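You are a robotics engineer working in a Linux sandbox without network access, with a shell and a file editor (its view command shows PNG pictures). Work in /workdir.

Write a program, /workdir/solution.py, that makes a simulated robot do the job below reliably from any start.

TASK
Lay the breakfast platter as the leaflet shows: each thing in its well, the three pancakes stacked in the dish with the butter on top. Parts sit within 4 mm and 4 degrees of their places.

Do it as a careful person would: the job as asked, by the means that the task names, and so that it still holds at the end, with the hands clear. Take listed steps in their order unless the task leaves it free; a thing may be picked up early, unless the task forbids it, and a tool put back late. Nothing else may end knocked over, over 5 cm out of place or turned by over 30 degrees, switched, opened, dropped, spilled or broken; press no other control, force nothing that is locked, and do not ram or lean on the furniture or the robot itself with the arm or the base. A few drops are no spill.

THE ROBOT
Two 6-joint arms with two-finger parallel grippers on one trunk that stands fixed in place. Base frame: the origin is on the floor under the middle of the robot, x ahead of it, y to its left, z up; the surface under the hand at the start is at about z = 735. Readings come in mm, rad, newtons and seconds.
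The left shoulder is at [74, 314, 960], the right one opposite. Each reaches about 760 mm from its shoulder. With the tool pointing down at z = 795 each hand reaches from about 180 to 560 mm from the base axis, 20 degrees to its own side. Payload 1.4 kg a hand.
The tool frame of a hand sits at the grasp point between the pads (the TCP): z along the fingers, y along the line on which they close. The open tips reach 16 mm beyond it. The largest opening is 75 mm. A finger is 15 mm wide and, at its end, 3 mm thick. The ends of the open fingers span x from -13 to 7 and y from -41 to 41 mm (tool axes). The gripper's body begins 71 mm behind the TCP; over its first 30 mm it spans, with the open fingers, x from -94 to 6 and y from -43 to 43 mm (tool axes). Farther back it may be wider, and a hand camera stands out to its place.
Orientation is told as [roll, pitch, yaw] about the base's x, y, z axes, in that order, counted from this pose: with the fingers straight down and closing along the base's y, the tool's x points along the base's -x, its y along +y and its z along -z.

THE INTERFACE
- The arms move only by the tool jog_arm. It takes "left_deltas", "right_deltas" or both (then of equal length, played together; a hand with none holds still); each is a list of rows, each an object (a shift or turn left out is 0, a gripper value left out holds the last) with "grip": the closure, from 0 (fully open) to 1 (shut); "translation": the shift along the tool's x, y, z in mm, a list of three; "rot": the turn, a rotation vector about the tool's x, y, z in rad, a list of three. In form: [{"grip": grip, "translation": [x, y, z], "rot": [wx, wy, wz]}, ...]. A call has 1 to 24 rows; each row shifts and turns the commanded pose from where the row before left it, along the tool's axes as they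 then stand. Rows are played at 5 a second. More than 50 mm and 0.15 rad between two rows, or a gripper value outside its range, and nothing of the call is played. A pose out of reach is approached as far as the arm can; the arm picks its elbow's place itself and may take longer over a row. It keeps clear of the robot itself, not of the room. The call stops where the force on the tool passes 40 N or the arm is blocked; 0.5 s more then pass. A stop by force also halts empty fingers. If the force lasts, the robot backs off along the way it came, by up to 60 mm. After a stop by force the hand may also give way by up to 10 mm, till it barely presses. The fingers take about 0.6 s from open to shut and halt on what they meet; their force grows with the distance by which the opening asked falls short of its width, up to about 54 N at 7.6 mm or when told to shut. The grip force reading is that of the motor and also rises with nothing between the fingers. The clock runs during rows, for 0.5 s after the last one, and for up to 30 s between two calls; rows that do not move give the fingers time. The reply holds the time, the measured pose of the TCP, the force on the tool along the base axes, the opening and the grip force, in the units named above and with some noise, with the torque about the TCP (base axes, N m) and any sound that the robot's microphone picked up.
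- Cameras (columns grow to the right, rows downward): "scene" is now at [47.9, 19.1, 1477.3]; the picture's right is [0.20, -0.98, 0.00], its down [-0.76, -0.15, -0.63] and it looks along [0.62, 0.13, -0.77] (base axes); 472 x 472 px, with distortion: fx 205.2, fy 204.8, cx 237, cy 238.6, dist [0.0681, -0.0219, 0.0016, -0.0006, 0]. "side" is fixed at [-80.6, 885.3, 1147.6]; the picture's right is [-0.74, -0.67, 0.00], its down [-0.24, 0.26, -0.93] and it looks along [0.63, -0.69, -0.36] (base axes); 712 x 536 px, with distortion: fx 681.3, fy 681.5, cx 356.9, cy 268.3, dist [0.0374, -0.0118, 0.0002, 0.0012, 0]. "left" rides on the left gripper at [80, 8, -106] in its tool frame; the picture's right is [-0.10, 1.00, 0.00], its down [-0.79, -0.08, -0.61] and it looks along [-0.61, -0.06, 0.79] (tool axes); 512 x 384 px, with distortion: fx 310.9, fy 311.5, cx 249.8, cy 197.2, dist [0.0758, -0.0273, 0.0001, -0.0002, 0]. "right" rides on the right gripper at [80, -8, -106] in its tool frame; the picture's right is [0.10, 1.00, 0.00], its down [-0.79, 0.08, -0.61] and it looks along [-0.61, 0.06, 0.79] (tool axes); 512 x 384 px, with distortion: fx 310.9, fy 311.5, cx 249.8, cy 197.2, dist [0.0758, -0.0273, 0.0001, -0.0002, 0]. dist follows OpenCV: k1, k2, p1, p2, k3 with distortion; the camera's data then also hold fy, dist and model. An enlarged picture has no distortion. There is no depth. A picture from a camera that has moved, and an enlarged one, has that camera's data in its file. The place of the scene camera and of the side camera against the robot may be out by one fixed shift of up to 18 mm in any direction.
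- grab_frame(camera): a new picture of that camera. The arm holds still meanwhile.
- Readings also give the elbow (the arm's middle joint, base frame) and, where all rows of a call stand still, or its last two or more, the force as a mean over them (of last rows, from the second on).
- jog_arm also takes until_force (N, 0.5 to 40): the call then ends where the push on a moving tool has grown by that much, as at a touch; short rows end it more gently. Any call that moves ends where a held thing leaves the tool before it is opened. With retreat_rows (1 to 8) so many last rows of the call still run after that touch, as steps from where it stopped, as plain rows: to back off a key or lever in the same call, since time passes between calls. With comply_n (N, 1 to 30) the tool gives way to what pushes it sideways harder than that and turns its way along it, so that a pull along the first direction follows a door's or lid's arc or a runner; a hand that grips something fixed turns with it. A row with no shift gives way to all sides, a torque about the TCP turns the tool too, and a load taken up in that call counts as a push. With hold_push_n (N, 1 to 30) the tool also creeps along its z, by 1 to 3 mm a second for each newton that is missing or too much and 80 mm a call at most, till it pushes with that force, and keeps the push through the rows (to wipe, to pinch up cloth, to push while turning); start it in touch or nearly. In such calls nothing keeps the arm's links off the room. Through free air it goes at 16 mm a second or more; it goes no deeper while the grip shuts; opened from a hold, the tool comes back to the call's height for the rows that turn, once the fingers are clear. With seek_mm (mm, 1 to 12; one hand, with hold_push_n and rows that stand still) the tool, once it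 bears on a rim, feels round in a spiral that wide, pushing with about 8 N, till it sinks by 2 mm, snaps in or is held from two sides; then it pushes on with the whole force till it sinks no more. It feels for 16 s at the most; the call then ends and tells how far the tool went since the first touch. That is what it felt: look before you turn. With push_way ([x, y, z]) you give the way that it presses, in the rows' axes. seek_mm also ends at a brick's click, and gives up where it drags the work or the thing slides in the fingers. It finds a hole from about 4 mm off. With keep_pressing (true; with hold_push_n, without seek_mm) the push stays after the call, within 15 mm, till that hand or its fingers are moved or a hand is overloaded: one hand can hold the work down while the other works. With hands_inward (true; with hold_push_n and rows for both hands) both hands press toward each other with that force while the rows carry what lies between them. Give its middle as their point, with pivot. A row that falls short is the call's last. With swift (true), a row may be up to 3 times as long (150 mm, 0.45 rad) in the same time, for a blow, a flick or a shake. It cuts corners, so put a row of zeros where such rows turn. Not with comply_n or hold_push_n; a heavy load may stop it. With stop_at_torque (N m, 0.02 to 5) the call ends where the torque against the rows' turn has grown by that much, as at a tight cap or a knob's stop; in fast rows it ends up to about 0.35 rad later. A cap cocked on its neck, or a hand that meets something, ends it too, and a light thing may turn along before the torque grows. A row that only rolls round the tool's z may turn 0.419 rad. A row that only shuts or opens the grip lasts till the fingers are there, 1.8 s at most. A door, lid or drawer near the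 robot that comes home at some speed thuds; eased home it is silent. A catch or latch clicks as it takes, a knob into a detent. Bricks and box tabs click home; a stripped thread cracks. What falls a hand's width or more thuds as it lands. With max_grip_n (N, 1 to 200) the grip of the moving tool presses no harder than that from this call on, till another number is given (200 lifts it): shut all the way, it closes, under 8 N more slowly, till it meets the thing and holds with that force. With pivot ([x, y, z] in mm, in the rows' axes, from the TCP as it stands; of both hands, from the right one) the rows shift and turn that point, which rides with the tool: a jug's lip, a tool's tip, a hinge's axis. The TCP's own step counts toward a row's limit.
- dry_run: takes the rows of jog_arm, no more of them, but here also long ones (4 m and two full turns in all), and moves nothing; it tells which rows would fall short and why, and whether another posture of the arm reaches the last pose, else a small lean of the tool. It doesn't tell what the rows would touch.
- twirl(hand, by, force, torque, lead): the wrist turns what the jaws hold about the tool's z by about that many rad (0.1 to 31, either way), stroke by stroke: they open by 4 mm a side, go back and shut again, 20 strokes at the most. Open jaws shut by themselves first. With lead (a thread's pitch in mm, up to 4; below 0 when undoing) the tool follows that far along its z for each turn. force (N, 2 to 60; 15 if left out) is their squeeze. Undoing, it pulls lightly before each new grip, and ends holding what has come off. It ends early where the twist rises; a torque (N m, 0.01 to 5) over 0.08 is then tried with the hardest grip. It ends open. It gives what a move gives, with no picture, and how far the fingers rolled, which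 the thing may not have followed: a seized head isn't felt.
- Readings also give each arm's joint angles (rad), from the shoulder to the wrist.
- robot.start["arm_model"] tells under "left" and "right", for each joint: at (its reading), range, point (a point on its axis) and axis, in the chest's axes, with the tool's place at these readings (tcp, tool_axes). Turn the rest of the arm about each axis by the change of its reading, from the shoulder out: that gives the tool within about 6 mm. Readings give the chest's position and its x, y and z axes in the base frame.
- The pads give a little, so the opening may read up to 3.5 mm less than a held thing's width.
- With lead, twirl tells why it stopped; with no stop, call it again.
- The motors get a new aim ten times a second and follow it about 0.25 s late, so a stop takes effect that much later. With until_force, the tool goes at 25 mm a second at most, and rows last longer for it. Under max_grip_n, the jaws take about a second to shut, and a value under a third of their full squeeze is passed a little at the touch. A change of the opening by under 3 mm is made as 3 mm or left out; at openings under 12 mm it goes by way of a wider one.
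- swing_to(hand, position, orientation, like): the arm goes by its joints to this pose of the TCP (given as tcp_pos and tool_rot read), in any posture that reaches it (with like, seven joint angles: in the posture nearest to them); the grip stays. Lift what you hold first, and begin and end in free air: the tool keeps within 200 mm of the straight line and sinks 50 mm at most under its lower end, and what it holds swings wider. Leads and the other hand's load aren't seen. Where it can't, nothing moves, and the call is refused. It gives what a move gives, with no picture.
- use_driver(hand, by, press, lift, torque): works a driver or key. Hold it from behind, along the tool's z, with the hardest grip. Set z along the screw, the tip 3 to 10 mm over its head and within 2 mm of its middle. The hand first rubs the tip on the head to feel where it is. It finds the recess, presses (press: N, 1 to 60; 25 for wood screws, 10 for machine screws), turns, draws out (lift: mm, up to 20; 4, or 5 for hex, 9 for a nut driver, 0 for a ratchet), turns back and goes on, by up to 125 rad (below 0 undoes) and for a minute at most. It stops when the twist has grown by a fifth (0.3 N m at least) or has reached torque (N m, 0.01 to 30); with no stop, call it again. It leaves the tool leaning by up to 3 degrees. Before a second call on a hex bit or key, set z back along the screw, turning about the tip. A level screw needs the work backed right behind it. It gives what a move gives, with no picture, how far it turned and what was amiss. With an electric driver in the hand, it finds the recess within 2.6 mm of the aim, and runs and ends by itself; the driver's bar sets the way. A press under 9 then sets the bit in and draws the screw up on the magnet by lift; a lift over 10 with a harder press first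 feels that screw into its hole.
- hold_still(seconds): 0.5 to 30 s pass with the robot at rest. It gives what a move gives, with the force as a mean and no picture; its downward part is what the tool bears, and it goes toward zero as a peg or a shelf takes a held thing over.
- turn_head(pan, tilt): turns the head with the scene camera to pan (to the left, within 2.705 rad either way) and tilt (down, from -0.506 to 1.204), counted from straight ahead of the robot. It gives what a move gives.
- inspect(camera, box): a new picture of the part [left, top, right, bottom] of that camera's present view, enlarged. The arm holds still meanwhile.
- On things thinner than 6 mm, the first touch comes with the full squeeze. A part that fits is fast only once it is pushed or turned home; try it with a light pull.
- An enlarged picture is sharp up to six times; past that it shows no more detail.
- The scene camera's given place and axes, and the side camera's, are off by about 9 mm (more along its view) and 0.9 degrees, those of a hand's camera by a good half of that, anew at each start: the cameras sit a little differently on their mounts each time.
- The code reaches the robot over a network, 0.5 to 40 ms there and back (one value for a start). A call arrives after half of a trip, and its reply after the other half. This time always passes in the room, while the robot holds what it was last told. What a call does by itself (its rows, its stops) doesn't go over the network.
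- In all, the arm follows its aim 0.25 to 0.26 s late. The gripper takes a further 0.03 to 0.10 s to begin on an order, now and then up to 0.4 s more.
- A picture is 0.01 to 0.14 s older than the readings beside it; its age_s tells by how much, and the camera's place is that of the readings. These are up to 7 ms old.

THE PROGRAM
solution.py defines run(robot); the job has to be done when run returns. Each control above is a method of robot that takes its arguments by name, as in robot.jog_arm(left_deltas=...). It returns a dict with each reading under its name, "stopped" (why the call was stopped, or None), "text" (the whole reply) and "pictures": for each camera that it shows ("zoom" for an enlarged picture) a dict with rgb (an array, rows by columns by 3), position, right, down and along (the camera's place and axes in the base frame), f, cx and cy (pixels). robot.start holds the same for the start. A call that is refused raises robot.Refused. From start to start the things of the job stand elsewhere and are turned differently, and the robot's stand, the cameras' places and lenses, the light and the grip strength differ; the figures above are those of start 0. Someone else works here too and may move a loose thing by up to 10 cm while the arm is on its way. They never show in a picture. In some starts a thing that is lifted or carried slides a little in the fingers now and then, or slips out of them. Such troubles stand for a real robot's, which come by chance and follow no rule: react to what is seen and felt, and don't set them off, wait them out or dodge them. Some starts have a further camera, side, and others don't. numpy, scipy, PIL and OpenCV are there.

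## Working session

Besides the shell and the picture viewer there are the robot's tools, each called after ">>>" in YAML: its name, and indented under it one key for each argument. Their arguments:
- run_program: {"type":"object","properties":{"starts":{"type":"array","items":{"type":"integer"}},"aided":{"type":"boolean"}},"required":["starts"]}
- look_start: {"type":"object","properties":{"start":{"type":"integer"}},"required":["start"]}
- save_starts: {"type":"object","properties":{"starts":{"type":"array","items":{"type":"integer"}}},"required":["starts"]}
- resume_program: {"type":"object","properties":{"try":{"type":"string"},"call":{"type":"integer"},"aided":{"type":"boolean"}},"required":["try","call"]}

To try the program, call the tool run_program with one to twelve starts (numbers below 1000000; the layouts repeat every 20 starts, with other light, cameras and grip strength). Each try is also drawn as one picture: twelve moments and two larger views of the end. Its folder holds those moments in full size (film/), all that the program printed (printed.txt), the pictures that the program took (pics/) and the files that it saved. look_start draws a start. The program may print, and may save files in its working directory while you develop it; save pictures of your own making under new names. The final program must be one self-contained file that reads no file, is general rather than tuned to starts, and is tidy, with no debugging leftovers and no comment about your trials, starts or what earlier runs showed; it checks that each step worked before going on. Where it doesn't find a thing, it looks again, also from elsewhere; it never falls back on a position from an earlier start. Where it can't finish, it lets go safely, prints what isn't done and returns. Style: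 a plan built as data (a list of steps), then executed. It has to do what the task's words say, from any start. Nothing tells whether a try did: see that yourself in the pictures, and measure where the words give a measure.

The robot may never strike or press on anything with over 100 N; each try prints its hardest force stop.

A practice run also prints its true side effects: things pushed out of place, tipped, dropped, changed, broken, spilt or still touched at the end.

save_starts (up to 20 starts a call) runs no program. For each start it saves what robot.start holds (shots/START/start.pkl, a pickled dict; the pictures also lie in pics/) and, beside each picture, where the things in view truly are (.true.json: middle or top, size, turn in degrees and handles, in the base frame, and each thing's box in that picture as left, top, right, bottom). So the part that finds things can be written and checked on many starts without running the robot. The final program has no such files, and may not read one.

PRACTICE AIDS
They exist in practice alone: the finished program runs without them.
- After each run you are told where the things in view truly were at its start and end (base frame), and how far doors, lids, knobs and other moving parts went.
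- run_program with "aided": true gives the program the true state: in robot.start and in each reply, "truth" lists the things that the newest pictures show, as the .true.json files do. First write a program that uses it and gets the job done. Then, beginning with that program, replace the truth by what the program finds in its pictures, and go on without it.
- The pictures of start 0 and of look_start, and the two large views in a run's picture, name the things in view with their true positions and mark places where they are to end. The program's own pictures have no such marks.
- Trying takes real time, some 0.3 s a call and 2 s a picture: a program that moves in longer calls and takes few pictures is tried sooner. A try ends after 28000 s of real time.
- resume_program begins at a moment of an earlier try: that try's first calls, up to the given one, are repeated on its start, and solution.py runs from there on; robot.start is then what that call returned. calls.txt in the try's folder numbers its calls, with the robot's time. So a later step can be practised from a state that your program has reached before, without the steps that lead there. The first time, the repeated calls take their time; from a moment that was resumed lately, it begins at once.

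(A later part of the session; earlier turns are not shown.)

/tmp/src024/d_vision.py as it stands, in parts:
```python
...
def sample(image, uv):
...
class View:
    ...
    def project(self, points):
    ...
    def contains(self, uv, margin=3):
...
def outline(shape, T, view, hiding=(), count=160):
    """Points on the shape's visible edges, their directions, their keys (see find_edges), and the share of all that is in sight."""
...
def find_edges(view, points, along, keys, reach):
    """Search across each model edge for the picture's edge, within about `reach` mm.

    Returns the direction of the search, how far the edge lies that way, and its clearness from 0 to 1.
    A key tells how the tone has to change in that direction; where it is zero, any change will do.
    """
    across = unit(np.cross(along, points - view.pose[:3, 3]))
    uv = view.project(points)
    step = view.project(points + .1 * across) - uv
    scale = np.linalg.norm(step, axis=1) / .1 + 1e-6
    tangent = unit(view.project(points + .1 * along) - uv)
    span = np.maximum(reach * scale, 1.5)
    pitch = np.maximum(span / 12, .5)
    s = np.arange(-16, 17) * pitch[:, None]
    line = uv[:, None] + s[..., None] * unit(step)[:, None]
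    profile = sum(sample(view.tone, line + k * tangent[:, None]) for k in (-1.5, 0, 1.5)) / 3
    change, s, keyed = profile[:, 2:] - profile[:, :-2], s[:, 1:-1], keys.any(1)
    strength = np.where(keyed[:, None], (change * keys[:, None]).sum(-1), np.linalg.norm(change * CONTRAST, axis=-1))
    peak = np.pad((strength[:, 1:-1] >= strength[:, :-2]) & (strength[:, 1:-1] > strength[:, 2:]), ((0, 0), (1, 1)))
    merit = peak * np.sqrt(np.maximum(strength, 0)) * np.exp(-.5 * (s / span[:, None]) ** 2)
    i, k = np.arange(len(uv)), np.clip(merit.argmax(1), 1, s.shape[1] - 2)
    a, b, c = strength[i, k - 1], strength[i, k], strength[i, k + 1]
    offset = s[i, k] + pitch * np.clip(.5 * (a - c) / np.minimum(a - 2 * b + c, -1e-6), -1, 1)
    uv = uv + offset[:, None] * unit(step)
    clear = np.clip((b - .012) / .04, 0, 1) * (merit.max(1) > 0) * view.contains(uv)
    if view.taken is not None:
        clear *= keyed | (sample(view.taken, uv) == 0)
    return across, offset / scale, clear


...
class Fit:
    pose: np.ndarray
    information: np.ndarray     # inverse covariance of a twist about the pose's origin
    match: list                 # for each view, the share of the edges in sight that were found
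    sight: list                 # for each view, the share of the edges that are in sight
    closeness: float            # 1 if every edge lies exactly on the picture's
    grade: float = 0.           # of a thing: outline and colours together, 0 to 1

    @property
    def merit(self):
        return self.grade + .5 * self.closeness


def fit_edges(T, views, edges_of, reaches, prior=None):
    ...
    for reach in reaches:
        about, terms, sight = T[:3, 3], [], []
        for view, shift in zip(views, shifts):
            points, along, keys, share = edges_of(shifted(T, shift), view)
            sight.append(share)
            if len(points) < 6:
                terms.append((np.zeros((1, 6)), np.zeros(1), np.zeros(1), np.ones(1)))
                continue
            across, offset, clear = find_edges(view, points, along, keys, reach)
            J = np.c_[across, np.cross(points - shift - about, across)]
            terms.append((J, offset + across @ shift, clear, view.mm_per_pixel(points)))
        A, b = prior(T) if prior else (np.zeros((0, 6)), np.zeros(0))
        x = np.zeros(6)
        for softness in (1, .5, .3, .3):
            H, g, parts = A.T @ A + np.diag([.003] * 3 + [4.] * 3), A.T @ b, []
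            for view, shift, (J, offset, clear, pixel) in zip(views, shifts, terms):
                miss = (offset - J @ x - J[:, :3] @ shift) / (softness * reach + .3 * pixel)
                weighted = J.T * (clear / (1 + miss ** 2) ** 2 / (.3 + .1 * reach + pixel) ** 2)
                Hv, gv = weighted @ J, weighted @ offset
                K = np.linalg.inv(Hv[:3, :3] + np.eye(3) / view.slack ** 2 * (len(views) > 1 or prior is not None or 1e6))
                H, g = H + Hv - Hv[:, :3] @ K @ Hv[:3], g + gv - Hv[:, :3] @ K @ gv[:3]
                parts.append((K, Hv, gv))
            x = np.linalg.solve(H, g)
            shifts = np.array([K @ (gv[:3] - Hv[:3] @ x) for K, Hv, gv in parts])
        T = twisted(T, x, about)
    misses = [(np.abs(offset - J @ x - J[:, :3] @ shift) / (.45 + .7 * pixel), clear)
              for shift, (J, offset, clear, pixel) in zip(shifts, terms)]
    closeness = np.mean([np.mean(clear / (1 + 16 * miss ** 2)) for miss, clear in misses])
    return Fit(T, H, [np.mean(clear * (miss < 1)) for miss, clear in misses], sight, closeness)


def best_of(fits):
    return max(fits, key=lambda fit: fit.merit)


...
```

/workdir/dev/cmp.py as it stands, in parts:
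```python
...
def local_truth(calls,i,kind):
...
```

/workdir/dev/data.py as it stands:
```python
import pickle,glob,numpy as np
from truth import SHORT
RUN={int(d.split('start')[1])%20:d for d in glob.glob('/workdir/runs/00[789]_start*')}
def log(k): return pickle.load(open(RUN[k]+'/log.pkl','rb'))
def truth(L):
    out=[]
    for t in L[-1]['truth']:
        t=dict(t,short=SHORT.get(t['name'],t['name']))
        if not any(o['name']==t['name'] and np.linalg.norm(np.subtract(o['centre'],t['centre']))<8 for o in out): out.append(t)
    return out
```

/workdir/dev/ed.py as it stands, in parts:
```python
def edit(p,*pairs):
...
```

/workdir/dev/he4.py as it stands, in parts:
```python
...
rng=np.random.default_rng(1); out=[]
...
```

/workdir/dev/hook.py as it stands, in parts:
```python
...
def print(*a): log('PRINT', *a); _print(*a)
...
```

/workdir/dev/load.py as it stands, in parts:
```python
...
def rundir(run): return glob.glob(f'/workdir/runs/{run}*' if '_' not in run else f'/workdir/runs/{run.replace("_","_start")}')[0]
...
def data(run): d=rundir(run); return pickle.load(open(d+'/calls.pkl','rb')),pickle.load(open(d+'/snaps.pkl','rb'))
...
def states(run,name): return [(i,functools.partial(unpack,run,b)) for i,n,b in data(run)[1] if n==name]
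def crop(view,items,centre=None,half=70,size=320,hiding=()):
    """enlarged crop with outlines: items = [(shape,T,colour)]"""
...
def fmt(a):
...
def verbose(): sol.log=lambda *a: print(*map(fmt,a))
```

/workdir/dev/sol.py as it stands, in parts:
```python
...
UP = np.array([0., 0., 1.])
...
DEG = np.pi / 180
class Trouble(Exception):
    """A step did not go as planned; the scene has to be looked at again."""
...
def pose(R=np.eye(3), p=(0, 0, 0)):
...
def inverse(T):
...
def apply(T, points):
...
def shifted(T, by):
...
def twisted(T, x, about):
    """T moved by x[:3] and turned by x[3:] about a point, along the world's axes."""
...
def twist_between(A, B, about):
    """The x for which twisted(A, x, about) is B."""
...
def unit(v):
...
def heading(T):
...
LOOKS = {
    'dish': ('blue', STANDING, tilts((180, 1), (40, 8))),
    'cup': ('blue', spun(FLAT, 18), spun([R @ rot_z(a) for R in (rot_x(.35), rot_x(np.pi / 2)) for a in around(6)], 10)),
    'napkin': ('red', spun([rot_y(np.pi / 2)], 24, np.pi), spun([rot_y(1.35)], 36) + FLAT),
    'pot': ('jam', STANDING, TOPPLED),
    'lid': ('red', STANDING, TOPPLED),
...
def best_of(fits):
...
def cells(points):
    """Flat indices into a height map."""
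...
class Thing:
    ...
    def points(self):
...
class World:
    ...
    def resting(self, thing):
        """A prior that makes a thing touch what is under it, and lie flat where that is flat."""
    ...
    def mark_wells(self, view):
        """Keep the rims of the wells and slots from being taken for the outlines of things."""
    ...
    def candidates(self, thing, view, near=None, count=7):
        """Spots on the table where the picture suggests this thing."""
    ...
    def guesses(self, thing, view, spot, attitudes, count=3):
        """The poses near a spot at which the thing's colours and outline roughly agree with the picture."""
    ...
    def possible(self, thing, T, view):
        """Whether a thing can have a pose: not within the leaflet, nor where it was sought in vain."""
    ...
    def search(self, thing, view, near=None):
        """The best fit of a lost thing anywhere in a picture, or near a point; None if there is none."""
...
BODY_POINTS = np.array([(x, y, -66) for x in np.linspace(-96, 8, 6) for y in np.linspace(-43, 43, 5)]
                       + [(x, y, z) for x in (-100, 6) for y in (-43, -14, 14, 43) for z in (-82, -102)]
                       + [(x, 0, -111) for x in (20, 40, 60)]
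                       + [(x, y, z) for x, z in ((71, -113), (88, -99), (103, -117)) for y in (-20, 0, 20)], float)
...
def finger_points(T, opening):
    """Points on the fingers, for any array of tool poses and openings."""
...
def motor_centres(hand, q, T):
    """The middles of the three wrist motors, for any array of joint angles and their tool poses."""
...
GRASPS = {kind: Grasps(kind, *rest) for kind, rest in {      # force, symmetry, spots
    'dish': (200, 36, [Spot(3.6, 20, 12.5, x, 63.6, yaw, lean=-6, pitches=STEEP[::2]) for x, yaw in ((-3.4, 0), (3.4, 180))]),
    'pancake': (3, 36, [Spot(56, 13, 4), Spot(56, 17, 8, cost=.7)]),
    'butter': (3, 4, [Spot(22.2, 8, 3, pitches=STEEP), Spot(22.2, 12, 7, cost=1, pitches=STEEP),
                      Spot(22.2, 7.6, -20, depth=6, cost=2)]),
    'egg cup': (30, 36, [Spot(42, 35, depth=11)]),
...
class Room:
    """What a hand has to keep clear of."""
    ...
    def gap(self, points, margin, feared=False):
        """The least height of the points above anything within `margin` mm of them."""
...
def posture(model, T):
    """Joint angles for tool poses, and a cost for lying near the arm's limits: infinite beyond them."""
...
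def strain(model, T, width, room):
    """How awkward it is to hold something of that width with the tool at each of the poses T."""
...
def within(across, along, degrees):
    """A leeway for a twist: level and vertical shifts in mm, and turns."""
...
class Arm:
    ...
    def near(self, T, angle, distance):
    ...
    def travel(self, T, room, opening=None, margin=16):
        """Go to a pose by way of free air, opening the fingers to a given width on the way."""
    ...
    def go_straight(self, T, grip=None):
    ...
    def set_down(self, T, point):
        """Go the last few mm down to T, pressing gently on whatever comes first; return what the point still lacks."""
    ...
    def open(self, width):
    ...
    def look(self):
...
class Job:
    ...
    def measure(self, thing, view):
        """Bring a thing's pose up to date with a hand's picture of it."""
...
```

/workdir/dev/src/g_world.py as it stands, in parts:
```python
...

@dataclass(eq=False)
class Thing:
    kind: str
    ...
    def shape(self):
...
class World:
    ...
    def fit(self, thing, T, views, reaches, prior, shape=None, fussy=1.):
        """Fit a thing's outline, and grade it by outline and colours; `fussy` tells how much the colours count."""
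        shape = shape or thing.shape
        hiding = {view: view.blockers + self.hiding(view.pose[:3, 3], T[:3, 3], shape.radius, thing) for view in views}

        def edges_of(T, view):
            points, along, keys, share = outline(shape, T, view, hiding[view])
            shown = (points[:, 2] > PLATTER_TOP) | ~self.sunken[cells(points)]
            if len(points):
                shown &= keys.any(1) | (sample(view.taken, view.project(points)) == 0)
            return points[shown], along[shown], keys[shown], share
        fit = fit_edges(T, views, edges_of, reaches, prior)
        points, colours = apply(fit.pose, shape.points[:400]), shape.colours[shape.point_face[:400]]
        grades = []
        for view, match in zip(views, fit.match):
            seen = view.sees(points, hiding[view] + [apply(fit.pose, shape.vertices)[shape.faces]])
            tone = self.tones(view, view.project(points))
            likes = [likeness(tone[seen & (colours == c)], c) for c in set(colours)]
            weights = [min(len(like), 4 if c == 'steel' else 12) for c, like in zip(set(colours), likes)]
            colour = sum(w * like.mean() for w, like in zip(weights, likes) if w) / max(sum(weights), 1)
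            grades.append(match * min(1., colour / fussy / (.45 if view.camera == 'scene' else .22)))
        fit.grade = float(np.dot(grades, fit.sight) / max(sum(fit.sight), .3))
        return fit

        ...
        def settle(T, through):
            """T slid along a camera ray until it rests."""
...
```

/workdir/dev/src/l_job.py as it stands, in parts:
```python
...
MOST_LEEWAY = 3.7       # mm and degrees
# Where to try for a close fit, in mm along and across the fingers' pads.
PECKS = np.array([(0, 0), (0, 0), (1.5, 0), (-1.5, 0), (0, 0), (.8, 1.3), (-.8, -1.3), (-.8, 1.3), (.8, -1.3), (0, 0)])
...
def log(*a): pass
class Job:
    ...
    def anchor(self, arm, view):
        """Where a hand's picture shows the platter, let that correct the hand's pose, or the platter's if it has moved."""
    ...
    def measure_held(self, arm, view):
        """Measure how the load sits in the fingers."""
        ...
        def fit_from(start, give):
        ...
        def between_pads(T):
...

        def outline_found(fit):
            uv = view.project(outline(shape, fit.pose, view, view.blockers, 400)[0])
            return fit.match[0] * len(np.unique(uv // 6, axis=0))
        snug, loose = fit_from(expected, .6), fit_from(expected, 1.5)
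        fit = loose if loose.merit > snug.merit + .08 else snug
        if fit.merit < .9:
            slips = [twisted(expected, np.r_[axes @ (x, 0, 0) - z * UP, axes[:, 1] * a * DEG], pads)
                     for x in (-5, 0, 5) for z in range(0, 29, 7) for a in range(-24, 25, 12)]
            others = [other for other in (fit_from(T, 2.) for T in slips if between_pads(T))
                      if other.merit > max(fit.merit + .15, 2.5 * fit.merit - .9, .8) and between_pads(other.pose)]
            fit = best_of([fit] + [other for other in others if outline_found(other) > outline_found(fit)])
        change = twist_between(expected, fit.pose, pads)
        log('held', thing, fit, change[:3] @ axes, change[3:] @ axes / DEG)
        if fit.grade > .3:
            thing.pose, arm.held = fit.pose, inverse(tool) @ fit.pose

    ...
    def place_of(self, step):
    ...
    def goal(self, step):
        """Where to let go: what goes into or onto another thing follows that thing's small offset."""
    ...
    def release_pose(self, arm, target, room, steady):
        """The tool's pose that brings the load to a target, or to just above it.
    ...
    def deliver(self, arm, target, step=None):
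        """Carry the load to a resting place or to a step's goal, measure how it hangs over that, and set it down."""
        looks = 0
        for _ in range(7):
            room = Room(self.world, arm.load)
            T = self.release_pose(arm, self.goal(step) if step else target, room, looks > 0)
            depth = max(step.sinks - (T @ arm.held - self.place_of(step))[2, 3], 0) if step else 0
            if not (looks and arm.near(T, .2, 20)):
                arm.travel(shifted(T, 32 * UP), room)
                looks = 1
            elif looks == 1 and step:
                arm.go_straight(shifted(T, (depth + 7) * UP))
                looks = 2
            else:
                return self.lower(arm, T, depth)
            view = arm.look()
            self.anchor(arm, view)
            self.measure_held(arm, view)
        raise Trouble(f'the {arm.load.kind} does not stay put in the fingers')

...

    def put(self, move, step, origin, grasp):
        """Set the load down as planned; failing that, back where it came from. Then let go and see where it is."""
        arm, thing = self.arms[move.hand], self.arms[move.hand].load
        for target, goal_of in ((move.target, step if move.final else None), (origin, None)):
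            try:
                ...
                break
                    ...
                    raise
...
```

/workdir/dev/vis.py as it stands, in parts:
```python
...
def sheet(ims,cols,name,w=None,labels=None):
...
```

```bash
cd /workdir/dev; grep -n "find_edges" src/*.py; python - <<'EOF'
from ed import edit
edit('d_vision.py',
("how far the edge lies that way, and its clearness from 0 to 1.","how far the edge lies that way, and its strength."),
("    clear = np.clip((b - .012) / .04, 0, 1) * (merit.max(1) > 0) * view.contains(uv)\n    if view.taken is not None:\n        clear *= keyed | (sample(view.taken, uv) == 0)\n    return across, offset / scale, clear",
 "    found = (merit.max(1) > 0) & view.contains(uv)\n    if view.taken is not None:\n        found &= keyed | (sample(view.taken, uv) == 0)\n    return across, offset / scale, np.maximum(b, 0) * found"),
("            across, offset, clear = find_edges(view, points, along, keys, reach)\n","            across, offset, strength = find_edges(view, points, along, keys, reach)\n"),
("offset + across @ shift, clear, view","offset + across @ shift, strength, view"),
("(J, offset, clear, pixel) in zip(views, shifts, terms):\n                miss","(J, offset, strength, pixel) in zip(views, shifts, terms):\n                miss"),
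("J.T * (clear / (1 + miss","J.T * (clearness(strength) / (1 + miss"),
(("    misses = [(np.abs(offset","def best_of"),
'''    misses = [(np.abs(offset - J @ x - J[:, :3] @ shift) / (.45 + .7 * pixel), strength)
              for shift, (J, offset, strength, pixel) in zip(shifts, terms)]
    match = [np.mean(clearness(strength) * (miss < 1)) for miss, strength in misses]
    closeness = np.mean([np.mean(clearness(strength) / (1 + 16 * miss ** 2)) for miss, strength in misses])
    contrast = np.mean([np.mean(np.sqrt(strength) * np.exp(-1.5 * miss ** 2)) for miss, strength in misses])
    return Fit(T, H, match, sight, closeness, contrast)


'''),
("@dataclass\nclass Fit:","def clearness(strength):\n    return np.clip((strength - .012) / .04, 0, 1)\n\n\n@dataclass\nclass Fit:"),
("    grade: float = 0.           # of a thing: outline","    contrast: float             # how strong the picture's edges are where the model's lie\n    colour: float = 0.          # of a thing: how well its colours agree, 0 to 1\n    grade: float = 0.           # of a thing: outline"))
edit('g_world.py',
("            grades.append(match * min(1., colour","            fit.colour += colour / len(views)\n            grades.append(match * min(1., colour"))
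edit('l_job.py',
(("        def outline_found(fit):","        change = twist_between(expected"),
'''        def evidence(fit):
            uv = view.project(outline(shape, fit.pose, view, view.blockers, 400)[0])
            return fit.contrast * len(np.unique(uv // 6, axis=0)) ** .6 * fit.colour ** .3
        fit = fit_from(expected, .8)
        if fit.merit < 1.2:
            slips = [twisted(expected, np.r_[-z * UP, axes[:, 1] * a * DEG], pads) for z in range(0, 29, 5) for a in range(-24, 25, 12)]
            others = [fit_from(T, 2.) for T in slips if between_pads(T)]
            other = max((other for other in others if between_pads(other.pose)), key=evidence, default=fit)
            fit = other if evidence(other) > 1.22 * evidence(fit) else fit
'''),
(("# Where to try for a close fit","PADS = "),
'''# Where to try for a close fit, in mm along and across the fingers' pads; there is a new look before each round.
PECKS = ([(0, 0), (0, 0)], [(0, 0), (1.5, 0), (-1.5, 0)], [(0, 0), (0, 1.5), (0, -1.5)], [(2, 2), (-2, -2), (-2, 2), (2, -2), (0, 0)])
'''),
(("        looks = 0\n        for _ in range(7):","    def put("),
'''        looks, rounds = 0, list(PECKS)
        for _ in range(6 + 2 * len(PECKS)):
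            room = Room(self.world, arm.load)
            T = self.release_pose(arm, self.goal(step) if step else target, room, looks > 0)
            depth = max(step.sinks - (T @ arm.held - self.place_of(step))[2, 3], 0) if step else 0
            if not (looks and arm.near(T, .2, 20)):
                arm.travel(shifted(T, 32 * UP), room)
                looks = 1
            elif looks == 1 and step:
                arm.go_straight(shifted(T, (depth + 7) * UP))
                looks = 2
            elif self.lower(arm, T, depth, rounds.pop(0)) or not rounds:
                return
            else:
                arm.go_straight(shifted(T, (depth + 9) * UP))
            view = arm.look()
            self.anchor(arm, view)
            self.measure_held(arm, view)
        raise Trouble(f'the {arm.load.kind} does not stay put in the fingers')

    def lower(self, arm, T, depth, pecks):
        """Lower the load until the tool is at T, which takes it `depth` mm into a close fit; tell whether it got past the rim."""
        load = apply(T @ arm.held, arm.load.shape.vertices)
        foot = apply(inverse(T), np.r_[(T @ arm.held)[:2, 3], load[:, 2].min()])
        across = unit(T[:3, 1] * (1, 1, 0))
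        leeway = within(.6, 1, .8 if arm.load.shape.radius > 60 else 1.5)
        self.world.failures.append((arm.hand, T))
        if arm.miss(T, foot)[2] < -depth - 14:
            arm.go_straight(shifted(T, (depth + 6) * UP))
        for x, y in pecks:
            aim = shifted(T, x * np.cross(across, UP) + y * across)
            miss = arm.settle(shifted(aim, max(depth - 1, 0) * UP), foot, leeway, 16, hover=(3, 9))
            if np.linalg.norm(miss) > 4:
                raise Trouble(f'the {arm.load.kind} does not get over its place')
            log('above', miss)
            miss = arm.set_down(aim, foot)
            log('down', miss, depth)
            home = miss[2] > -.6 * depth or depth < 3
            if home:
                break
        self.world.failures.pop()
        return home

'''))
EOF
bash build.sh; (python he3.py 024_0 024_2 024_4 024_5 > /tmp/a.txt & python he3.py 024_7 024_9 024_13 024_15 > /tmp/b.txt; wait; cat /tmp/a.txt /tmp/b.txt | python -c "
import sys,re
for l in sys.stdin:
    if 'moved' in l: print(l.strip()); continue
    xs=re.findall(r'(\S+)>(\d+)/(\d+)',l); print(l.split()[0],len(xs),[f'{a}>{b}/{c}' for a,b,c in xs if int(b)>3 or int(c)>6])
")
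```

```text
src/d_vision.py:81:    """Points on the shape's visible edges, their directions, their keys (see find_edges), and the share of all that is in sight."""
src/d_vision.py:103:def find_edges(view, points, along, keys, reach):
src/d_vision.py:162:            across, offset, clear = find_edges(view, points, along, keys, reach)
024_0 225 egg moved [-0.2  -1.98 -2.08] [ 9.61  0.01 -0.09]
024_2 437 cup moved [ -0.68   1.22 -24.74] [-1.2  -0.38 -0.26]
024_2 463 cup moved [ -0.14   0.83 -21.69] [ 0.11 -0.22  0.84]
egg 5 ['6/-2>6/1']
cruet 7 []
pot 7 []
egg 5 ['8/1>4/11', '4/11>1/11']
lid 6 []
cup 6 []
napkin 7 []
spoon 12 ['4/10>10/9', '5/5>4/1']
fork 8 ['4/17>4/2', '3/-11>3/9']
dish 3 []
pancake 9 ['7/-17>7/17', '8/15>4/2']
butter 3 ['4/0>5/0']
024_7 511 cup moved [  0.19  -1.4  -19.99] [5.71 4.77 0.11]
024_7 652 spoon moved [-1.17  0.31 -0.26] [-0.02  7.21  0.75]
024_15 564 spoon moved [ 3.27 -0.41 -4.47] [-0.16 -1.62  0.46]
dish 4 []
pancake 13 ['5/-3>5/2', '5/10>6/8']
butter 5 ['3/-17>10/9', '4/-9>3/10', '4/0>0/9', '4/15>1/49', '3/-13>4/12']
egg 4 ['7/1>7/0']
cruet 6 []
pot 5 []
lid 5 []
cup 6 []
napkin 5 []
spoon 8 ['4/-6>36/32']
egg 7 ['4/-15>3/15', '9/-12>0/12', '8/-12>3/13', '5/3>4/22']
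fork 7 ['3/-8>1/7']
```

```bash
cd /workdir/dev; cat > di1.py <<'EOF'
from load import *
run='024_0'; verbose()
print([i for i,f in states(run,'approach')][:6])
import itertools
for l in itertools.islice((l for l in open(rundir(run)+'/log.txt') if 'dish' in l),12): print(l.strip()[:200])
job,(thing,step)=states(run,'approach')[0][1]()
w=job.world; print(thing.pose[:3,3],thing.pose[:3,2],'boards',[b[:3,3] for b in w.boards],w.platter[:3,3],w.leaflet_edge[:3,3])
room=Room(w,thing); tb=GRASPS['dish']; tools=thing.pose@tb.poses; m=job.models['left']
q,c=posture(m,tools); print('reach',np.isfinite(c).sum(),'strain',np.isfinite(strain(m,tools,tb.width+3,room)).sum())
ok=np.isfinite(c); T=tools[ok]; q=q[ok]
print('fing',(room.gap(finger_points(T,10.6),0)>.8).sum(),'body',(room.gap(apply(T,BODY_POINTS),6)-2>.8).sum(),'motor',(room.gap(motor_centres('left',q,T),36)-42>.8).sum())
print(np.sort(room.gap(finger_points(T,10.6),0))[::-1][:10])
h=np.clip((room.solid-735)*4,0,255).astype(np.uint8); im=cv2.cvtColor(h,cv2.COLOR_GRAY2RGB)
for p in T[:,:3,3]: im.reshape(-1,3)[cells(p)]=(255,0,0)
im.reshape(-1,3)[cells(thing.points()[::30])]=(0,100,255)
im=im[::-1,::-1]
cv2.imwrite('/workdir/pics/di1.png',im[...,::-1])
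EOF
python di1.py; ls /workdir/runs/024_start0/ /workdir/runs/024_start0/film | head -30
```

```text
[62, 64, 98, 120, 151, 175]
[9] spot dish p[619.7 545.6 758.1] z[-0.06  0.05 -1.  ] g0.75 m0.75 s1.00
[62] PRINT dish: no way to move the dish
[606] confirm dish p[619.6 545.3 758.1] z[-0.06  0.05 -1.  ] g0.76 m0.76 s1.00 [-0.1 -0.4  0. ] -0.15
[606] PRINT dish: no way to move the dish
[612] confirm dish p[619.4 545.6 758.1] z[-0.06  0.05 -1.  ] g0.75 m0.75 s1.00 [-0.3 -0.1  0. ] 0.28
[612] PRINT dish: no way to move the dish
[618] confirm dish p[619.4 545.7 758.1] z[-0.06  0.05 -1.  ] g0.73 m0.73 s1.00 [-0.3  0.1  0. ] 0.53
[618] PRINT Not in its place: dish, pancake, pancake, pancake, butter
[619.71 545.64 758.06] [-0.06  0.05 -1.  ] boards [array([442., 450., 743.]), array([ 442., -204.,  743.])] [461.69 123.62 750.  ] [672.7  126.62 735.  ]
reach 0 strain 0
fing 0 body 0 motor 0
[]
/workdir/runs/024_start0/:
calls.pkl
calls.txt
film
film.png
log.txt
pics
printed.txt
snaps.pkl
solution.py

/workdir/runs/024_start0/film:
00_0s.png
01_69s.png
02_118s.png
03_152s.png
04_224s.png
05_314s.png
06_441s.png
07_620s.png
08_853s.png
09_997s.png
10_1171s.png
11_1329s.png
```

View /workdir/pics/di1.png

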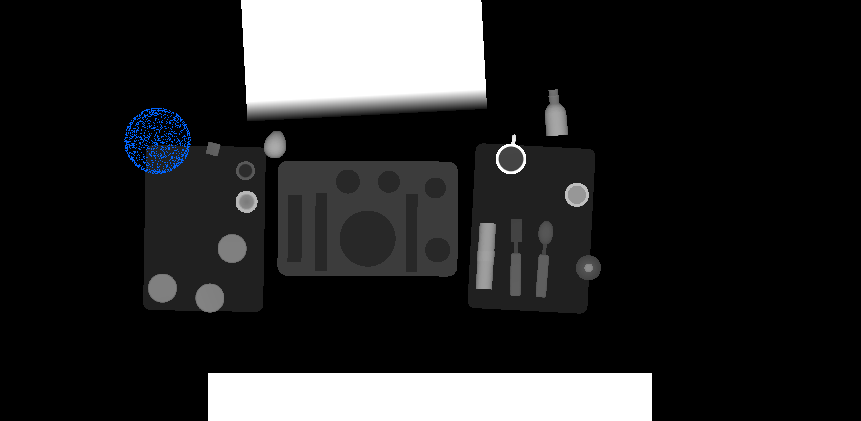

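```bash
cd /workdir/dev; cat > nw1.py <<'EOF'
from load import *
from cmp import local_truth
import re
ims=[];labels=[]
for run in sys.argv[1:]:
    calls=data(run)[0][1]; seen=set()
    for l in open(rundir(run)+'/log.txt'):
        m=re.match(r'\[(\d+)\] PRINT (.*?): no way to move the (.*)',l)
        if not m or (m[3]) in seen: continue
        seen.add(m[3]); i=int(m[1])
        cands=[(j,f) for j,f in states(run,'approach') if j<=i]; j,f=cands[-1]; job,(thing,step)=f()
        ms=[(k,g) for k,g in states(run,'measure') if j<k<=i]
        if ms:
            job,a=ms[-1][1](); [job.world.mark_wells(v) for v in a[0].views]; job.measure(*a); thing=a[0]
        w=job.world; P=w.platter; loc=P[:3,:3].T@(thing.pose[:3,3]-np.r_[P[:2,3],0]); c,t=min(local_truth(calls,i,thing.kind),key=lambda x:np.linalg.norm(x[0]-loc))
        print(run,i,m[2],'/',m[3],'believed',loc.round(),thing.pose[:3,2],'yaw %.0f'%np.degrees(heading(thing.pose)-heading(P)),'true',c.round(),t['tilt'],t['yaw'],'views',[v.camera for v in thing.views],'world',thing.pose[:3,3].round())
        if thing.views: ims.append(crop(thing.views[-1],[(thing.shape,thing.pose,(255,0,0))],half=max(70,thing.shape.radius*1.4),size=360)); labels.append(f'{run} {i}')
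vis.sheet(ims,4,'nw1',labels=labels)
EOF
python nw1.py 024_0 024_4 024_7 024_15
```

```text
024_0 62 dish / dish believed [156. 423. 758.] [-0.06  0.05 -1.  ] yaw 11 true [153. 423. 755.] 8 -99.0 views ['scene'] world [620. 546. 758.]
024_4 636 spoon / spoon believed [-38. -87. 757.] [ 0.06 -0.24  0.97] yaw -0 true [-38. -87. 756.] 16 -91.0 views ['left', 'left', 'left'] world [333. -30. 757.]
024_7 435 egg / egg believed [-89.  66. 757.] [ 0.73 -0.18  0.66] yaw 134 true [121. 190. 758.] 71 165.0 views ['right', 'left', 'left'] world [268. 127. 757.]
024_7 589 cup / cup believed [ -57. -135.  778.] [ 0.29 -0.9  -0.33] yaw -101 true [ -50. -134.  786.] 84 -136.0 views ['right', 'right', 'right'] world [303. -74. 778.]
024_7 666 spoon / spoon believed [-25. -88. 753.] [-0.  0.  1.] yaw 1 true [-25. -87. 753.] 0 -90.0 views ['right', 'left'] world [334. -27. 753.]
024_15 168 pancake / pancake believed [-140.  179.  744.] [-0.13 -0.01  0.99] yaw 52 true [-142.  178.  747.] 0 77.0 views ['scene', 'left'] world [209. 148. 744.]
```

View /workdir/pics/nw1.png

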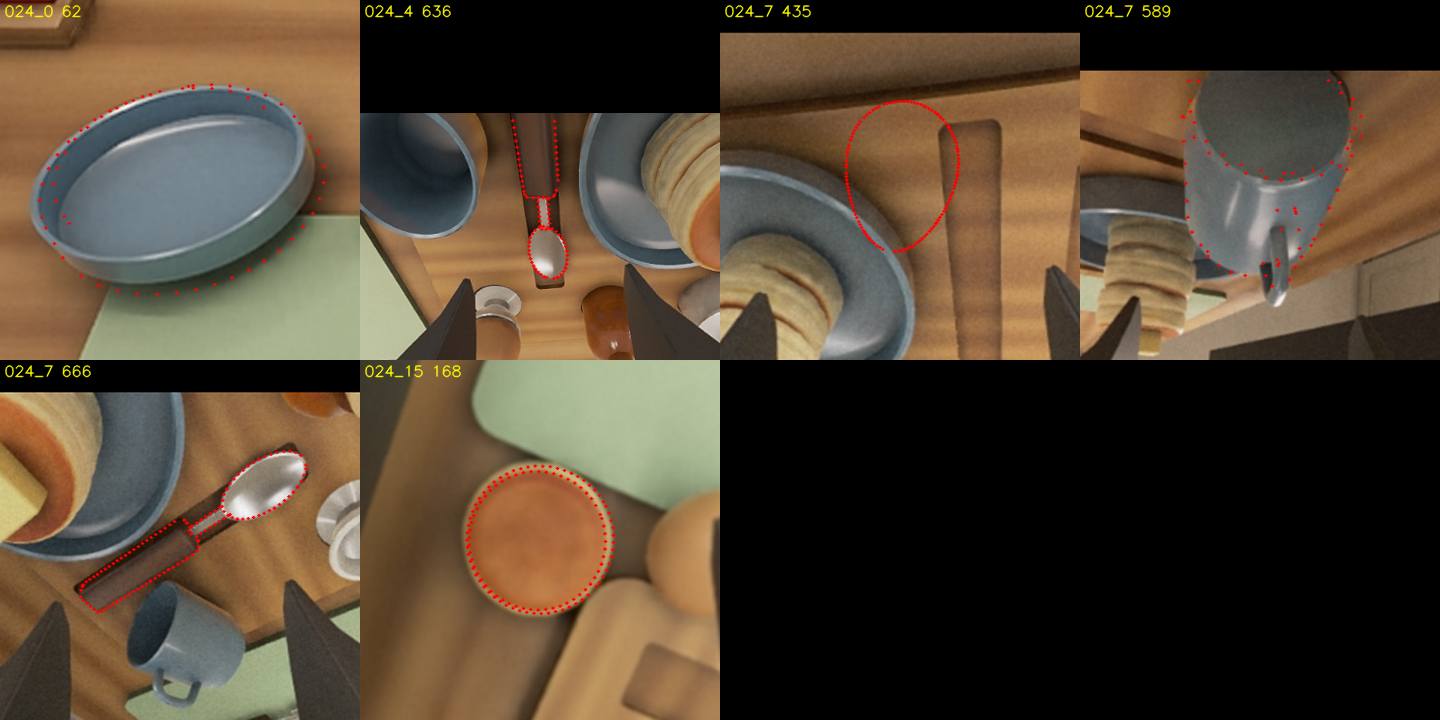

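```bash
cd /workdir/dev; grep -n "egg" /workdir/runs/024_start7/log.txt | grep -v "egg cup\|option" | cut -d: -f2- | cut -c1-150 | head -32; python - <<'EOF'
from load import *
from cmp import local_truth
calls=data('024_7')[0][1]
last=None
for i in range(9,440):
    try: c,t=local_truth(calls,i,'egg')[0]
    except Exception: continue
    if last is None or np.linalg.norm(c-last)>3: print(i,c.round(),t['centre'],t['tilt']); last=c
EOF
```

```text
[9] spot egg p[259.3 -95.2 776.2] z[ 0.54 -0.21  0.81] g0.55 m0.55 s1.00
[187] confirm egg p[260.1 -95.  776.2] z[ 0.55 -0.19  0.81] g0.49 m0.49 s1.00 [0.8 0.2 0. ] 1.59
[190] measure egg p[266.3 -96.9 773.3] z[-0.48 -0.47 -0.74] g0.60 m0.60 s1.00
[194] measure egg p[329.3 -50.3 775.7] z[0.19 0.63 0.76] g0.77 m0.77 s0.53
[198] measure egg p[277.8 -88.8 772.2] z[ 0.34  0.02 -0.94] g0.57 m0.44,0.81 s1.00,0.56
[368] measure egg p[ 305.7 -119.   769.7] z[-0.74 -0.37  0.56] g0.49 m0.49,0.45,0.53 s1.00,0.84,1.00
[371] measure egg p[ 261.6 -106.9  775.8] z[ 0.54 -0.37  0.76] g0.65 m0.65 s1.00
[374] measure egg p[216.9   6.6 759.4] z[-0.1   0.75  0.66] g0.62 m0.67,0.60 s0.31,1.00
[377] measure egg p[217.1   4.7 759.6] z[-0.09  0.74  0.66] g0.53 m0.74,0.58,0.42 s0.31,1.00,1.00
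[383] measure egg p[252.7   8.6 773.8] z[-0.31  0.23 -0.92] g0.55 m0.54,0.47,0.65 s0.39,1.00,0.87
[385] measure egg p[325.6 -46.2 774.2] z[-0.77 -0.42  0.48] g0.59 m0.59 s0.66
[388] measure egg p[282.7 -21.3 772.8] z[-0.25 -0.55  0.8 ] g0.53 m0.51,0.54 s0.86,0.84
[391] measure egg p[277.8 -22.1 777.8] z[-0.54 -0.59  0.6 ] g0.48 m0.52,0.44,0.49 s0.97,0.81,1.00
[395] measure egg p[255.1 122.8 774.1] z[-0.59  0.3   0.75] g0.74 m0.74 s0.46
[397] measure egg p[254.8 126.2 773.6] z[-0.39  0.51  0.77] g0.64 m0.72,0.60 s0.50,1.00
[402] measure egg p[250.3 125.2 774.2] z[ 0.26 -0.02 -0.96] g0.57 m0.62,0.55,0.57 s0.59,1.00,1.00
[405] measure egg p[254.  122.3 769. ] z[-0.6  -0.69 -0.41] g0.59 m0.58,0.56,0.62 s1.00,1.00,1.00
[405] PRINT egg: no steady view of the egg
[411] measure egg p[282.5 173.9 774.1] z[ 0.22 -0.18  0.96] g0.58 m0.65,0.52,0.55 s0.75,0.56,1.00
[417] measure egg p[358.4 133.6 769.5] z[-0.72  0.65  0.24] g0.63 m0.63 s0.70
[419] measure egg p[291.2 140.9 784.3] z[-0.74  0.17  0.65] g0.58 m0.56,0.62 s1.00,0.61
[423] measure egg p[259.4 130.1 766.5] z[ 0.06 -0.88  0.47] g0.58 m0.70,0.42,0.57 s0.82,0.57,0.84
[427] measure egg p[265.6 118.5 764.3] z[0.04 0.19 0.98] g0.53 m0.53 s0.66
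[432] measure egg p[267.9 129.7 769.2] z[-0.72 -0.58 -0.38] g0.53 m0.50,0.56 s0.74,1.00
[435] measure egg p[267.8 126.9 756.5] z[ 0.73 -0.18  0.66] g0.56 m0.52,0.56,0.59 s0.62,0.94,0.93
[435] PRINT egg: no way to move the egg
[668] PRINT fork: no way to move the egg
[678] confirm egg p[266.  126.3 756.5] z[ 0.74 -0.14  0.66] g0.39 m0.39 s0.88 [-1.8 -0.6 -0. ] 2.73
[680] measure egg p[264.  126.2 763.4] z[-0.53 -0.44 -0.73] g0.60 m0.60 s0.91
[683] measure egg p[263.3 115.2 753. ] z[-0.06 -0.49  0.87] g0.61 m0.50,0.73 s0.91,0.85
[686] measure egg p[254.6 117.1 770.7] z[ 0.18 -0.51  0.84] g0.51 m0.49,0.40,0.63 s1.00,1.00,1.00
[690] measure egg p[278.2 170.8 775.9] z[0.47 0.84 0.27] g0.63 m0.63 s1.00
9 [121. 190. 758.] [486.0, 265.0, 758.0] 71
```

```bash
cd /workdir/dev; cat > ph1.py <<'EOF'
from load import *
from cmp import local_truth
out=[]; rng=np.random.default_rng(0)
for run in sys.argv[2:]:
    calls=data(run)[0][1]
    for i,f in states(run,'measure'):
        job,(th,view)=f(); w=job.world; P=w.platter; w.mark_wells(view)
        def right(T):
            loc=P[:3,:3].T@(T[:3,3]-np.r_[P[:2,3],0]); return min(np.linalg.norm(c-loc) for c,t in local_truth(calls,i,th.kind))<10
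        T=th.pose; prior=w.resting(th)
        fit=w.fit(th,T,[view],(6,4,3,2,1.5,1),prior,fussy=.4)
        if fit.sight[0]>.2: out.append((run,i,th.kind,right(fit.pose),fit.grade,fit.closeness,fit.contrast,fit.colour,fit.sight[0]))
        # phantom nearby
        if rng.random()<.5:
            a=rng.uniform(0,7); fits=[]
            for _ in range(4):
                T2=shifted(T,np.r_[np.cos(a),np.sin(a),0]*(2*th.shape.radius+10)+np.r_[rng.normal(0,8,2),0]); th.pose=T2
                fits.append(w.fit(th,T2,[view],(6,4,3,2,1.5,1),prior,fussy=.4))
            fit=best_of(fits)
            if fit.sight[0]>.3 and not right(fit.pose): out.append((run,i,th.kind,False,fit.grade,fit.closeness,fit.contrast,fit.colour,fit.sight[0]))
pickle.dump(out,open(sys.argv[1],'wb'))
EOF
(python ph1.py /tmp/a.pkl 024_0 024_2 024_4 024_5 & python ph1.py /tmp/b.pkl 024_7 024_9 024_13 024_15; wait); python - <<'EOF'
import pickle,numpy as np
np.set_printoptions(precision=2,suppress=True,linewidth=200)
D=sum((pickle.load(open(f'/tmp/{x}.pkl','rb')) for x in 'ab'),[])
for k in sorted({d[2] for d in D}):
    A=np.array([d[4:8] for d in D if d[2]==k and d[3]]); B=np.array([d[4:8] for d in D if d[2]==k and not d[3]])
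    print('%-8s'%k,len(A),len(B),*['%s %s|%s'%(n,np.percentile(A[:,j],[2,10,50]),np.percentile(B[:,j],[50,90,100])) for j,n in ((0,'g'),(2,'con'),(3,'col'))])
EOF
cat > eg7.py <<'EOF'
from load import *
verbose()
job,(th,view)=[a for a in (f() for i,f in states('024_7','spot')[:14]) if a[1][0].kind=='egg'][0]
w=job.world; w.mark_wells(view); P=w.platter
c=apply(P,np.array([121,190,8.])); print(c,w.candidates(th,view))
fits=[w.fit(th,T,[view],(4,3,2,1.5,1),w.resting(th)) for T in w.guesses(th,view,c,LOOKS['egg'][1])]
for f in fits: print(fmt(f),f.contrast,w.possible(th,f.pose,view))
b=w.search(th,view); print(fmt(b),b.contrast)
vis.sheet([crop(view,[(th.shape,fits[0].pose,(255,0,0))],half=90,size=400),crop(view,[(th.shape,b.pose,(255,0,0))],half=90,size=400)],2,'eg7')
EOF
python eg7.py
```

```text
butter   27 15 g [0.8  0.91 0.99]|[0.19 0.59 0.78] con [0.35 0.4  0.47]|[0.2  0.27 0.47] col [0.18 0.21 0.48]|[0.04 0.09 0.13]
cruet    34 10 g [0.46 0.7  0.86]|[0.34 0.53 0.6 ] con [0.16 0.26 0.34]|[0.14 0.2  0.23] col [0.16 0.23 0.36]|[0.16 0.27 0.33]
cup      46 21 g [0.72 0.77 0.91]|[0.41 0.55 0.63] con [0.25 0.31 0.38]|[0.15 0.19 0.22] col [0.29 0.31 0.35]|[0.1  0.45 0.54]
dish     20 9 g [0.72 0.83 0.96]|[0.12 0.6  0.84] con [0.25 0.28 0.4 ]|[0.12 0.23 0.34] col [0.44 0.47 0.58]|[0.04 0.46 0.52]
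egg      78 104 g [0.58 0.82 0.95]|[0.46 0.56 0.71] con [0.21 0.28 0.36]|[0.14 0.19 0.27] col [0.29 0.34 0.47]|[0.33 0.49 0.59]
egg cup  26 13 g [0.53 0.62 0.81]|[0.06 0.44 0.47] con [0.19 0.23 0.3 ]|[0.12 0.15 0.21] col [0.31 0.41 0.56]|[0.02 0.16 0.38]
fork     39 13 g [0.68 0.74 0.91]|[0.01 0.12 0.28] con [0.28 0.32 0.39]|[0.06 0.13 0.15] col [0.3  0.33 0.42]|[0.02 0.06 0.17]
lid      32 15 g [0.82 0.87 0.94]|[0.07 0.31 0.5 ] con [0.35 0.4  0.47]|[0.11 0.14 0.15] col [0.32 0.36 0.46]|[0.03 0.12 0.3 ]
napkin   34 9 g [0.87 0.91 0.94]|[0.13 0.31 0.35] con [0.36 0.39 0.44]|[0.14 0.2  0.22] col [0.26 0.34 0.48]|[0.03 0.09 0.1 ]
pancake  68 38 g [0.76 0.81 0.9 ]|[0.26 0.45 0.66] con [0.27 0.32 0.38]|[0.12 0.17 0.28] col [0.15 0.27 0.4 ]|[0.09 0.14 0.27]
pot      34 15 g [0.61 0.81 0.89]|[0.13 0.34 0.5 ] con [0.27 0.35 0.41]|[0.13 0.26 0.38] col [0.13 0.17 0.46]|[0.03 0.14 0.21]
spoon    55 20 g [0.68 0.81 0.91]|[0.23 0.82 0.91] con [0.28 0.33 0.4 ]|[0.15 0.31 0.39] col [0.29 0.33 0.41]|[0.11 0.39 0.59]
[476.63 253.21 758.  ] [[292. -76. 763.]
 [424. 100. 763.]
 [420.  20. 763.]
 [408. -72. 763.]
 [260. 116. 763.]
 [260. -96. 763.]
 [312.  92. 763.]]
p[468.6 254.3 766.9] z[-0.73 -0.01  0.69] g0.62 m[0.75] s[1.] c0.52 0.28959119321358223 True
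p[474.  252.1 763.1] z[-0.02 -0.78  0.62] g0.60 m[0.82] s[1.] c0.62 0.3059609003879499 True
p[476.7 252.4 757.9] z[ 0.58 -0.63 -0.52] g0.71 m[0.88] s[1.] c0.62 0.32374785649584226 True
p[257.9 -94.8 775.5] z[-0.62 -0.36  0.7 ] g0.48 m[0.48] s[1.] c0.32 0.2426529268218912
```

View /workdir/pics/eg7.png

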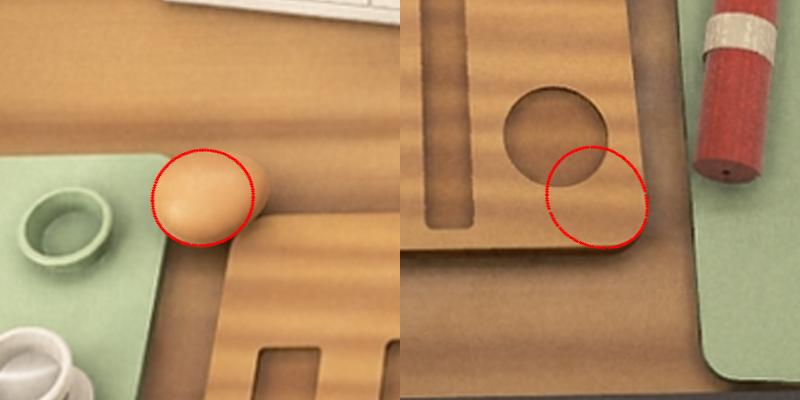

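```bash
cd /workdir/dev; ls -d /workdir/runs/*/ | wc -l; for d in /workdir/runs/*/; do [ -f $d/snaps.pkl ] && echo -n "$(basename $d) "; done; echo; ls *.py | tr '\n' ' '; ls /workdir/shots | wc -l; grep -h "measure " /workdir/runs/024_start*/log.txt | python -c "
import sys,re,collections,numpy as np
S=collections.defaultdict(list)
for l in sys.stdin:
    m=re.match(r'\[\d+\] measure (.*?) p\[.* g(\S+) m(\S+)',l)
    if m: S[m[1]].append(float(m[2]))
for k,v in S.items(): print(k,len(v),np.sort(v)[:7].round(2), np.sort(v)[28:48:2].round(2) if k=='egg' else '')
"
```

```text
59
012_start1 017_start1 017_start18 017_start2 017_start3 019_start1 019_start18 019_start2 019_start3 024_start0 024_start13 024_start15 024_start2 024_start4 024_start5 024_start7 024_start9 
a9.py a9b.py aims.py brief.py cal.py cam.py clear.py cmp.py cu1.py cu2.py cu3.py data.py di1.py dset.py ed.py eg7.py exp1.py exp10.py exp11.py exp2.py exp3.py exp4.py exp5.py exp6.py exp7.py exp8.py exp9.py exp_body.py f1.py f2.py f3.py f4.py f5.py f6.py f7.py fitbody.py fitbody2.py fitplay.py fr.py fr2.py fr3.py g1.py g2.py harness.py he1.py he2.py he3.py he4.py he5.py he6.py hook.py judge.py kin.py load.py mkanch.py nw1.py p1.py p2.py p3.py ph1.py plat.py po1.py replay.py resnap.py ro1.py ro2.py ro3.py ro4.py se1.py show.py smoke.py snap.py sol.py sp1.py sp2.py sp3.py t1.py t10.py t11.py t2.py t3.py t4.py t5.py t6.py t7.py t8.py t9.py tools_list.py track.py truth.py v1.py v2.py v3.py v4.py v5.py v6.py v7.py vis.py 20
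egg cup 26 [0.79 0.82 0.84 0.85 0.85 0.86 0.86] 
cruet 34 [0.75 0.77 0.78 0.79 0.8  0.8  0.81] 
pot 34 [0.78 0.84 0.85 0.86 0.88 0.88 0.89] 
egg 129 [0.46 0.48 0.49 0.5  0.51 0.53 0.53] [0.6  0.6  0.62 0.63 0.63 0.65 0.67 0.7  0.74 0.77]
lid 33 [0.75 0.75 0.76 0.76 0.77 0.82 0.85] 
cup 52 [0.48 0.5  0.55 0.62 0.7  0.83 0.85] 
napkin 34 [0.77 0.79 0.8  0.8  0.81 0.81 0.81] 
spoon 63 [0.65 0.66 0.66 0.69 0.73 0.74 0.75] 
fork 40 [0.76 0.81 0.81 0.83 0.83 0.84 0.85] 
dish 22 [0.77 0.94 0.94 0.95 0.95 0.95 0.95] 
pancake 69 [0.68 0.7  0.76 0.77 0.78 0.8  0.8 ] 
butter 27 [0.82 0.85 0.86 0.9  0.9  0.91 0.93] 
```

```bash
cd /workdir/dev; head -30 dset.py; ls -la /workdir/runs | sed -n 1,70p | awk '{print $9}' | tr '\n' ' '; grep -l "dset\|mosaic" *.py; head -40 v7.py
```

```text
from sol import *
from data import *
from vis import *
import time
np.set_printoptions(precision=2,suppress=True,linewidth=190)
def read(r,h): return pose(Rotation.from_euler('xyz',r[h+'_tool_rot']).as_matrix()@DOWN,r[h+'_tcp_pos'])
CAL=pickle.load(open('/workdir/dev/cal20.pkl','rb')); MODELS=pickle.load(open('/workdir/dev/models20.pkl','rb'))
def layout(k):
    """mosaic view, and list of (kind, truth, scene zoom, hand frame, hand zoom)"""
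    L=log(k); S=CAL[k]['scene']; M=mosaic([View(l['pics']['zoom'],'scene') for l in L if l['tag']=='tile']); M.pose=S@M.told; M.slack=1.5
    things=[dict(t,kind=t['short'].replace('eggcup','egg cup'),views={}) for t in truth(L) if t['short'].replace('eggcup','egg cup') in SHAPES]
    for i,l in enumerate(L[:-1]):
        if l['name']=='jog_arm': r=l['r']
        if l['tag'] not in SHORT: continue
        c=l['k']['camera']; v=View(list(l['pics'].values())[0],c)
        if c=='scene': v.pose=S@v.told; v.slack=1.5
        else:
            q=joints_for(c,read(r,c))[0]; dr=joints_for(c,l['C'][c])[0]-q
            if np.abs(dr).max()>.1: continue
            m=MODELS[k,c]; v.tool=m.tool(q,dr); v.pose=v.tool@m.mount(); v.slack=2
        cand=[t for t in things if t['name']==l['tag']]
        key='scene' if c=='scene' else 'hand' if l['name']=='grab_frame' else 'zoom'
        if key=='hand': t=min(cand,key=lambda t:np.linalg.norm((np.array(t['centre'])-v.tool[:3,3])[:2]+v.tool[:2,0]*-25))
        elif key=='scene': t=min(cand,key=lambda t:np.linalg.norm(v.project(np.array(t['centre']))-v.size/2))
        t['views'][key]=v
    return M,things,L
def draw(view,shape,T,crop=1.25,w=300,hiding=(),img=None):
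    im=np.clip(view.rgb,0,255).astype(np.uint8) if img is None else img
    c=view.project(T[:3,3]); r=shape.radius*crop/view.mm_per_pixel(T[:3,3]); s=w/(2*r)
    A=np.array([[s,0,w/2-s*c[0]],[0,s,w/2-s*c[1]]]); im=cv2.warpAffine(im,A,(w,w),flags=cv2.INTER_CUBIC)
 . .. 002_start0 003_start0 004_start14 005_start17 006_start3 007_start20 007_start24 007_start25 007_start27 008_start21 008_start22 008_start23 008_start26 008_start28 008_start29 008_start30 008_start31 009_start32 009_start33 009_start34 009_start35 009_start36 009_start37 009_start38 009_start39 010_start1 011_start1 012_start1 013_start1 013_start2 013_start3 014_start1 014_start2 015_start1 015_start2 016_start1 017_start1 017_start18 017_start2 017_start3 018_start1 018_start2 019_start1 019_start18 019_start2 019_start3 020_start1 020_start2 021_start1 022_start1 023_start1 024_start0 024_start13 024_start15 024_start2 024_start4 024_start5 024_start7 024_start9 dset.py
g1.py
g2.py
load.py
p1.py
p2.py
p3.py
sol.py
t10.py
t11.py
t3.py
t5.py
t6.py
t7.py
t8.py
t9.py
from load import *
import collections
R=collections.defaultdict(list)
for run in ('017_18','017_3','017_2','017_1'):
  for i,f in states(run,'measure'):
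    job,(thing,view)=f(); w=job.world; w.mark_wells(view)
    if thing.kind=='egg': continue
    a=w.fit(thing,thing.pose,[view],(6,4,3,2,1.5,1),w.resting(thing))
    if a.grade<.7 or (w.on_platter(a.pose,30) and thing.kind!='napkin'): continue
    b=w.fit(thing,a.pose,[view],(2,1.5,1,1),lambda T:pull_toward(T,a.pose,20,1*DEG))
    R[thing.kind+(' slot' if w.on_platter(a.pose) else '')].append((round(float(b.pose[2,3]-a.pose[2,3]),1),round(float(a.pose[2,3])),round(a.grade,2)))
for k,v in R.items(): print(k,v)
```

```bash
cd /workdir/dev; cat p3.py | head -40; sed -n 1,20p g2.py
```

```text
from dset import *
ims=[]
for k in (0,7,11,13):
    W=pickle.load(open(f'/tmp/W{k}.pkl','rb')); W.level(); r=Room(W); im=np.clip((r.solid-725)*2,0,255).astype(np.uint8); im=np.dstack([np.maximum(im,W.clutter*200).astype(np.uint8),im,im]); ims.append(im[::-1,::-1])
sheet(ims,2,'a')
from dset import *
L=pickle.load(open('/workdir/runs/005_start17/log.pkl','rb'))
def ortho(v,T,o,a,b,ra,rb,s):
    u,w=np.meshgrid(np.arange(*ra,1/s),np.arange(*rb,1/s)); P=apply(T,o+u[...,None]*a+w[...,None]*b)
    im=np.clip(sample(v.rgb.astype(np.float32),v.project(P))*1.7,0,255).astype(np.uint8)
    for x in range(-200,200,10):
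        c=(255,0,0) if x==0 else (0,160,255) if x%50==0 else (0,110,0)
        i=int((x-ra[0])*s); j=int((x-rb[0])*s)
        if 0<=i<im.shape[1]: im[::2,i]=c
        if 0<=j<im.shape[0]: im[j,::2]=c
    return im
X,Y,Z=np.eye(3); ims=[]
l=L[197]; T=read(L[196]['r'],'left'); v=View(l['pics']['zoom'],'side'); ims.append(ortho(v,T,-25*Y,-X,Z,(-110,130),(-210,30),3.3))
for i in (194,202):
    v=View(L[i]['pics']['left'],'left'); T=read(L[i-2]['r'],'left'); ims.append(ortho(v,T,6*X,Y,Z,(-90,90),(-100,40),3.3))
sheet([ims[0],np.vstack(ims[1:])],2,'a')
```

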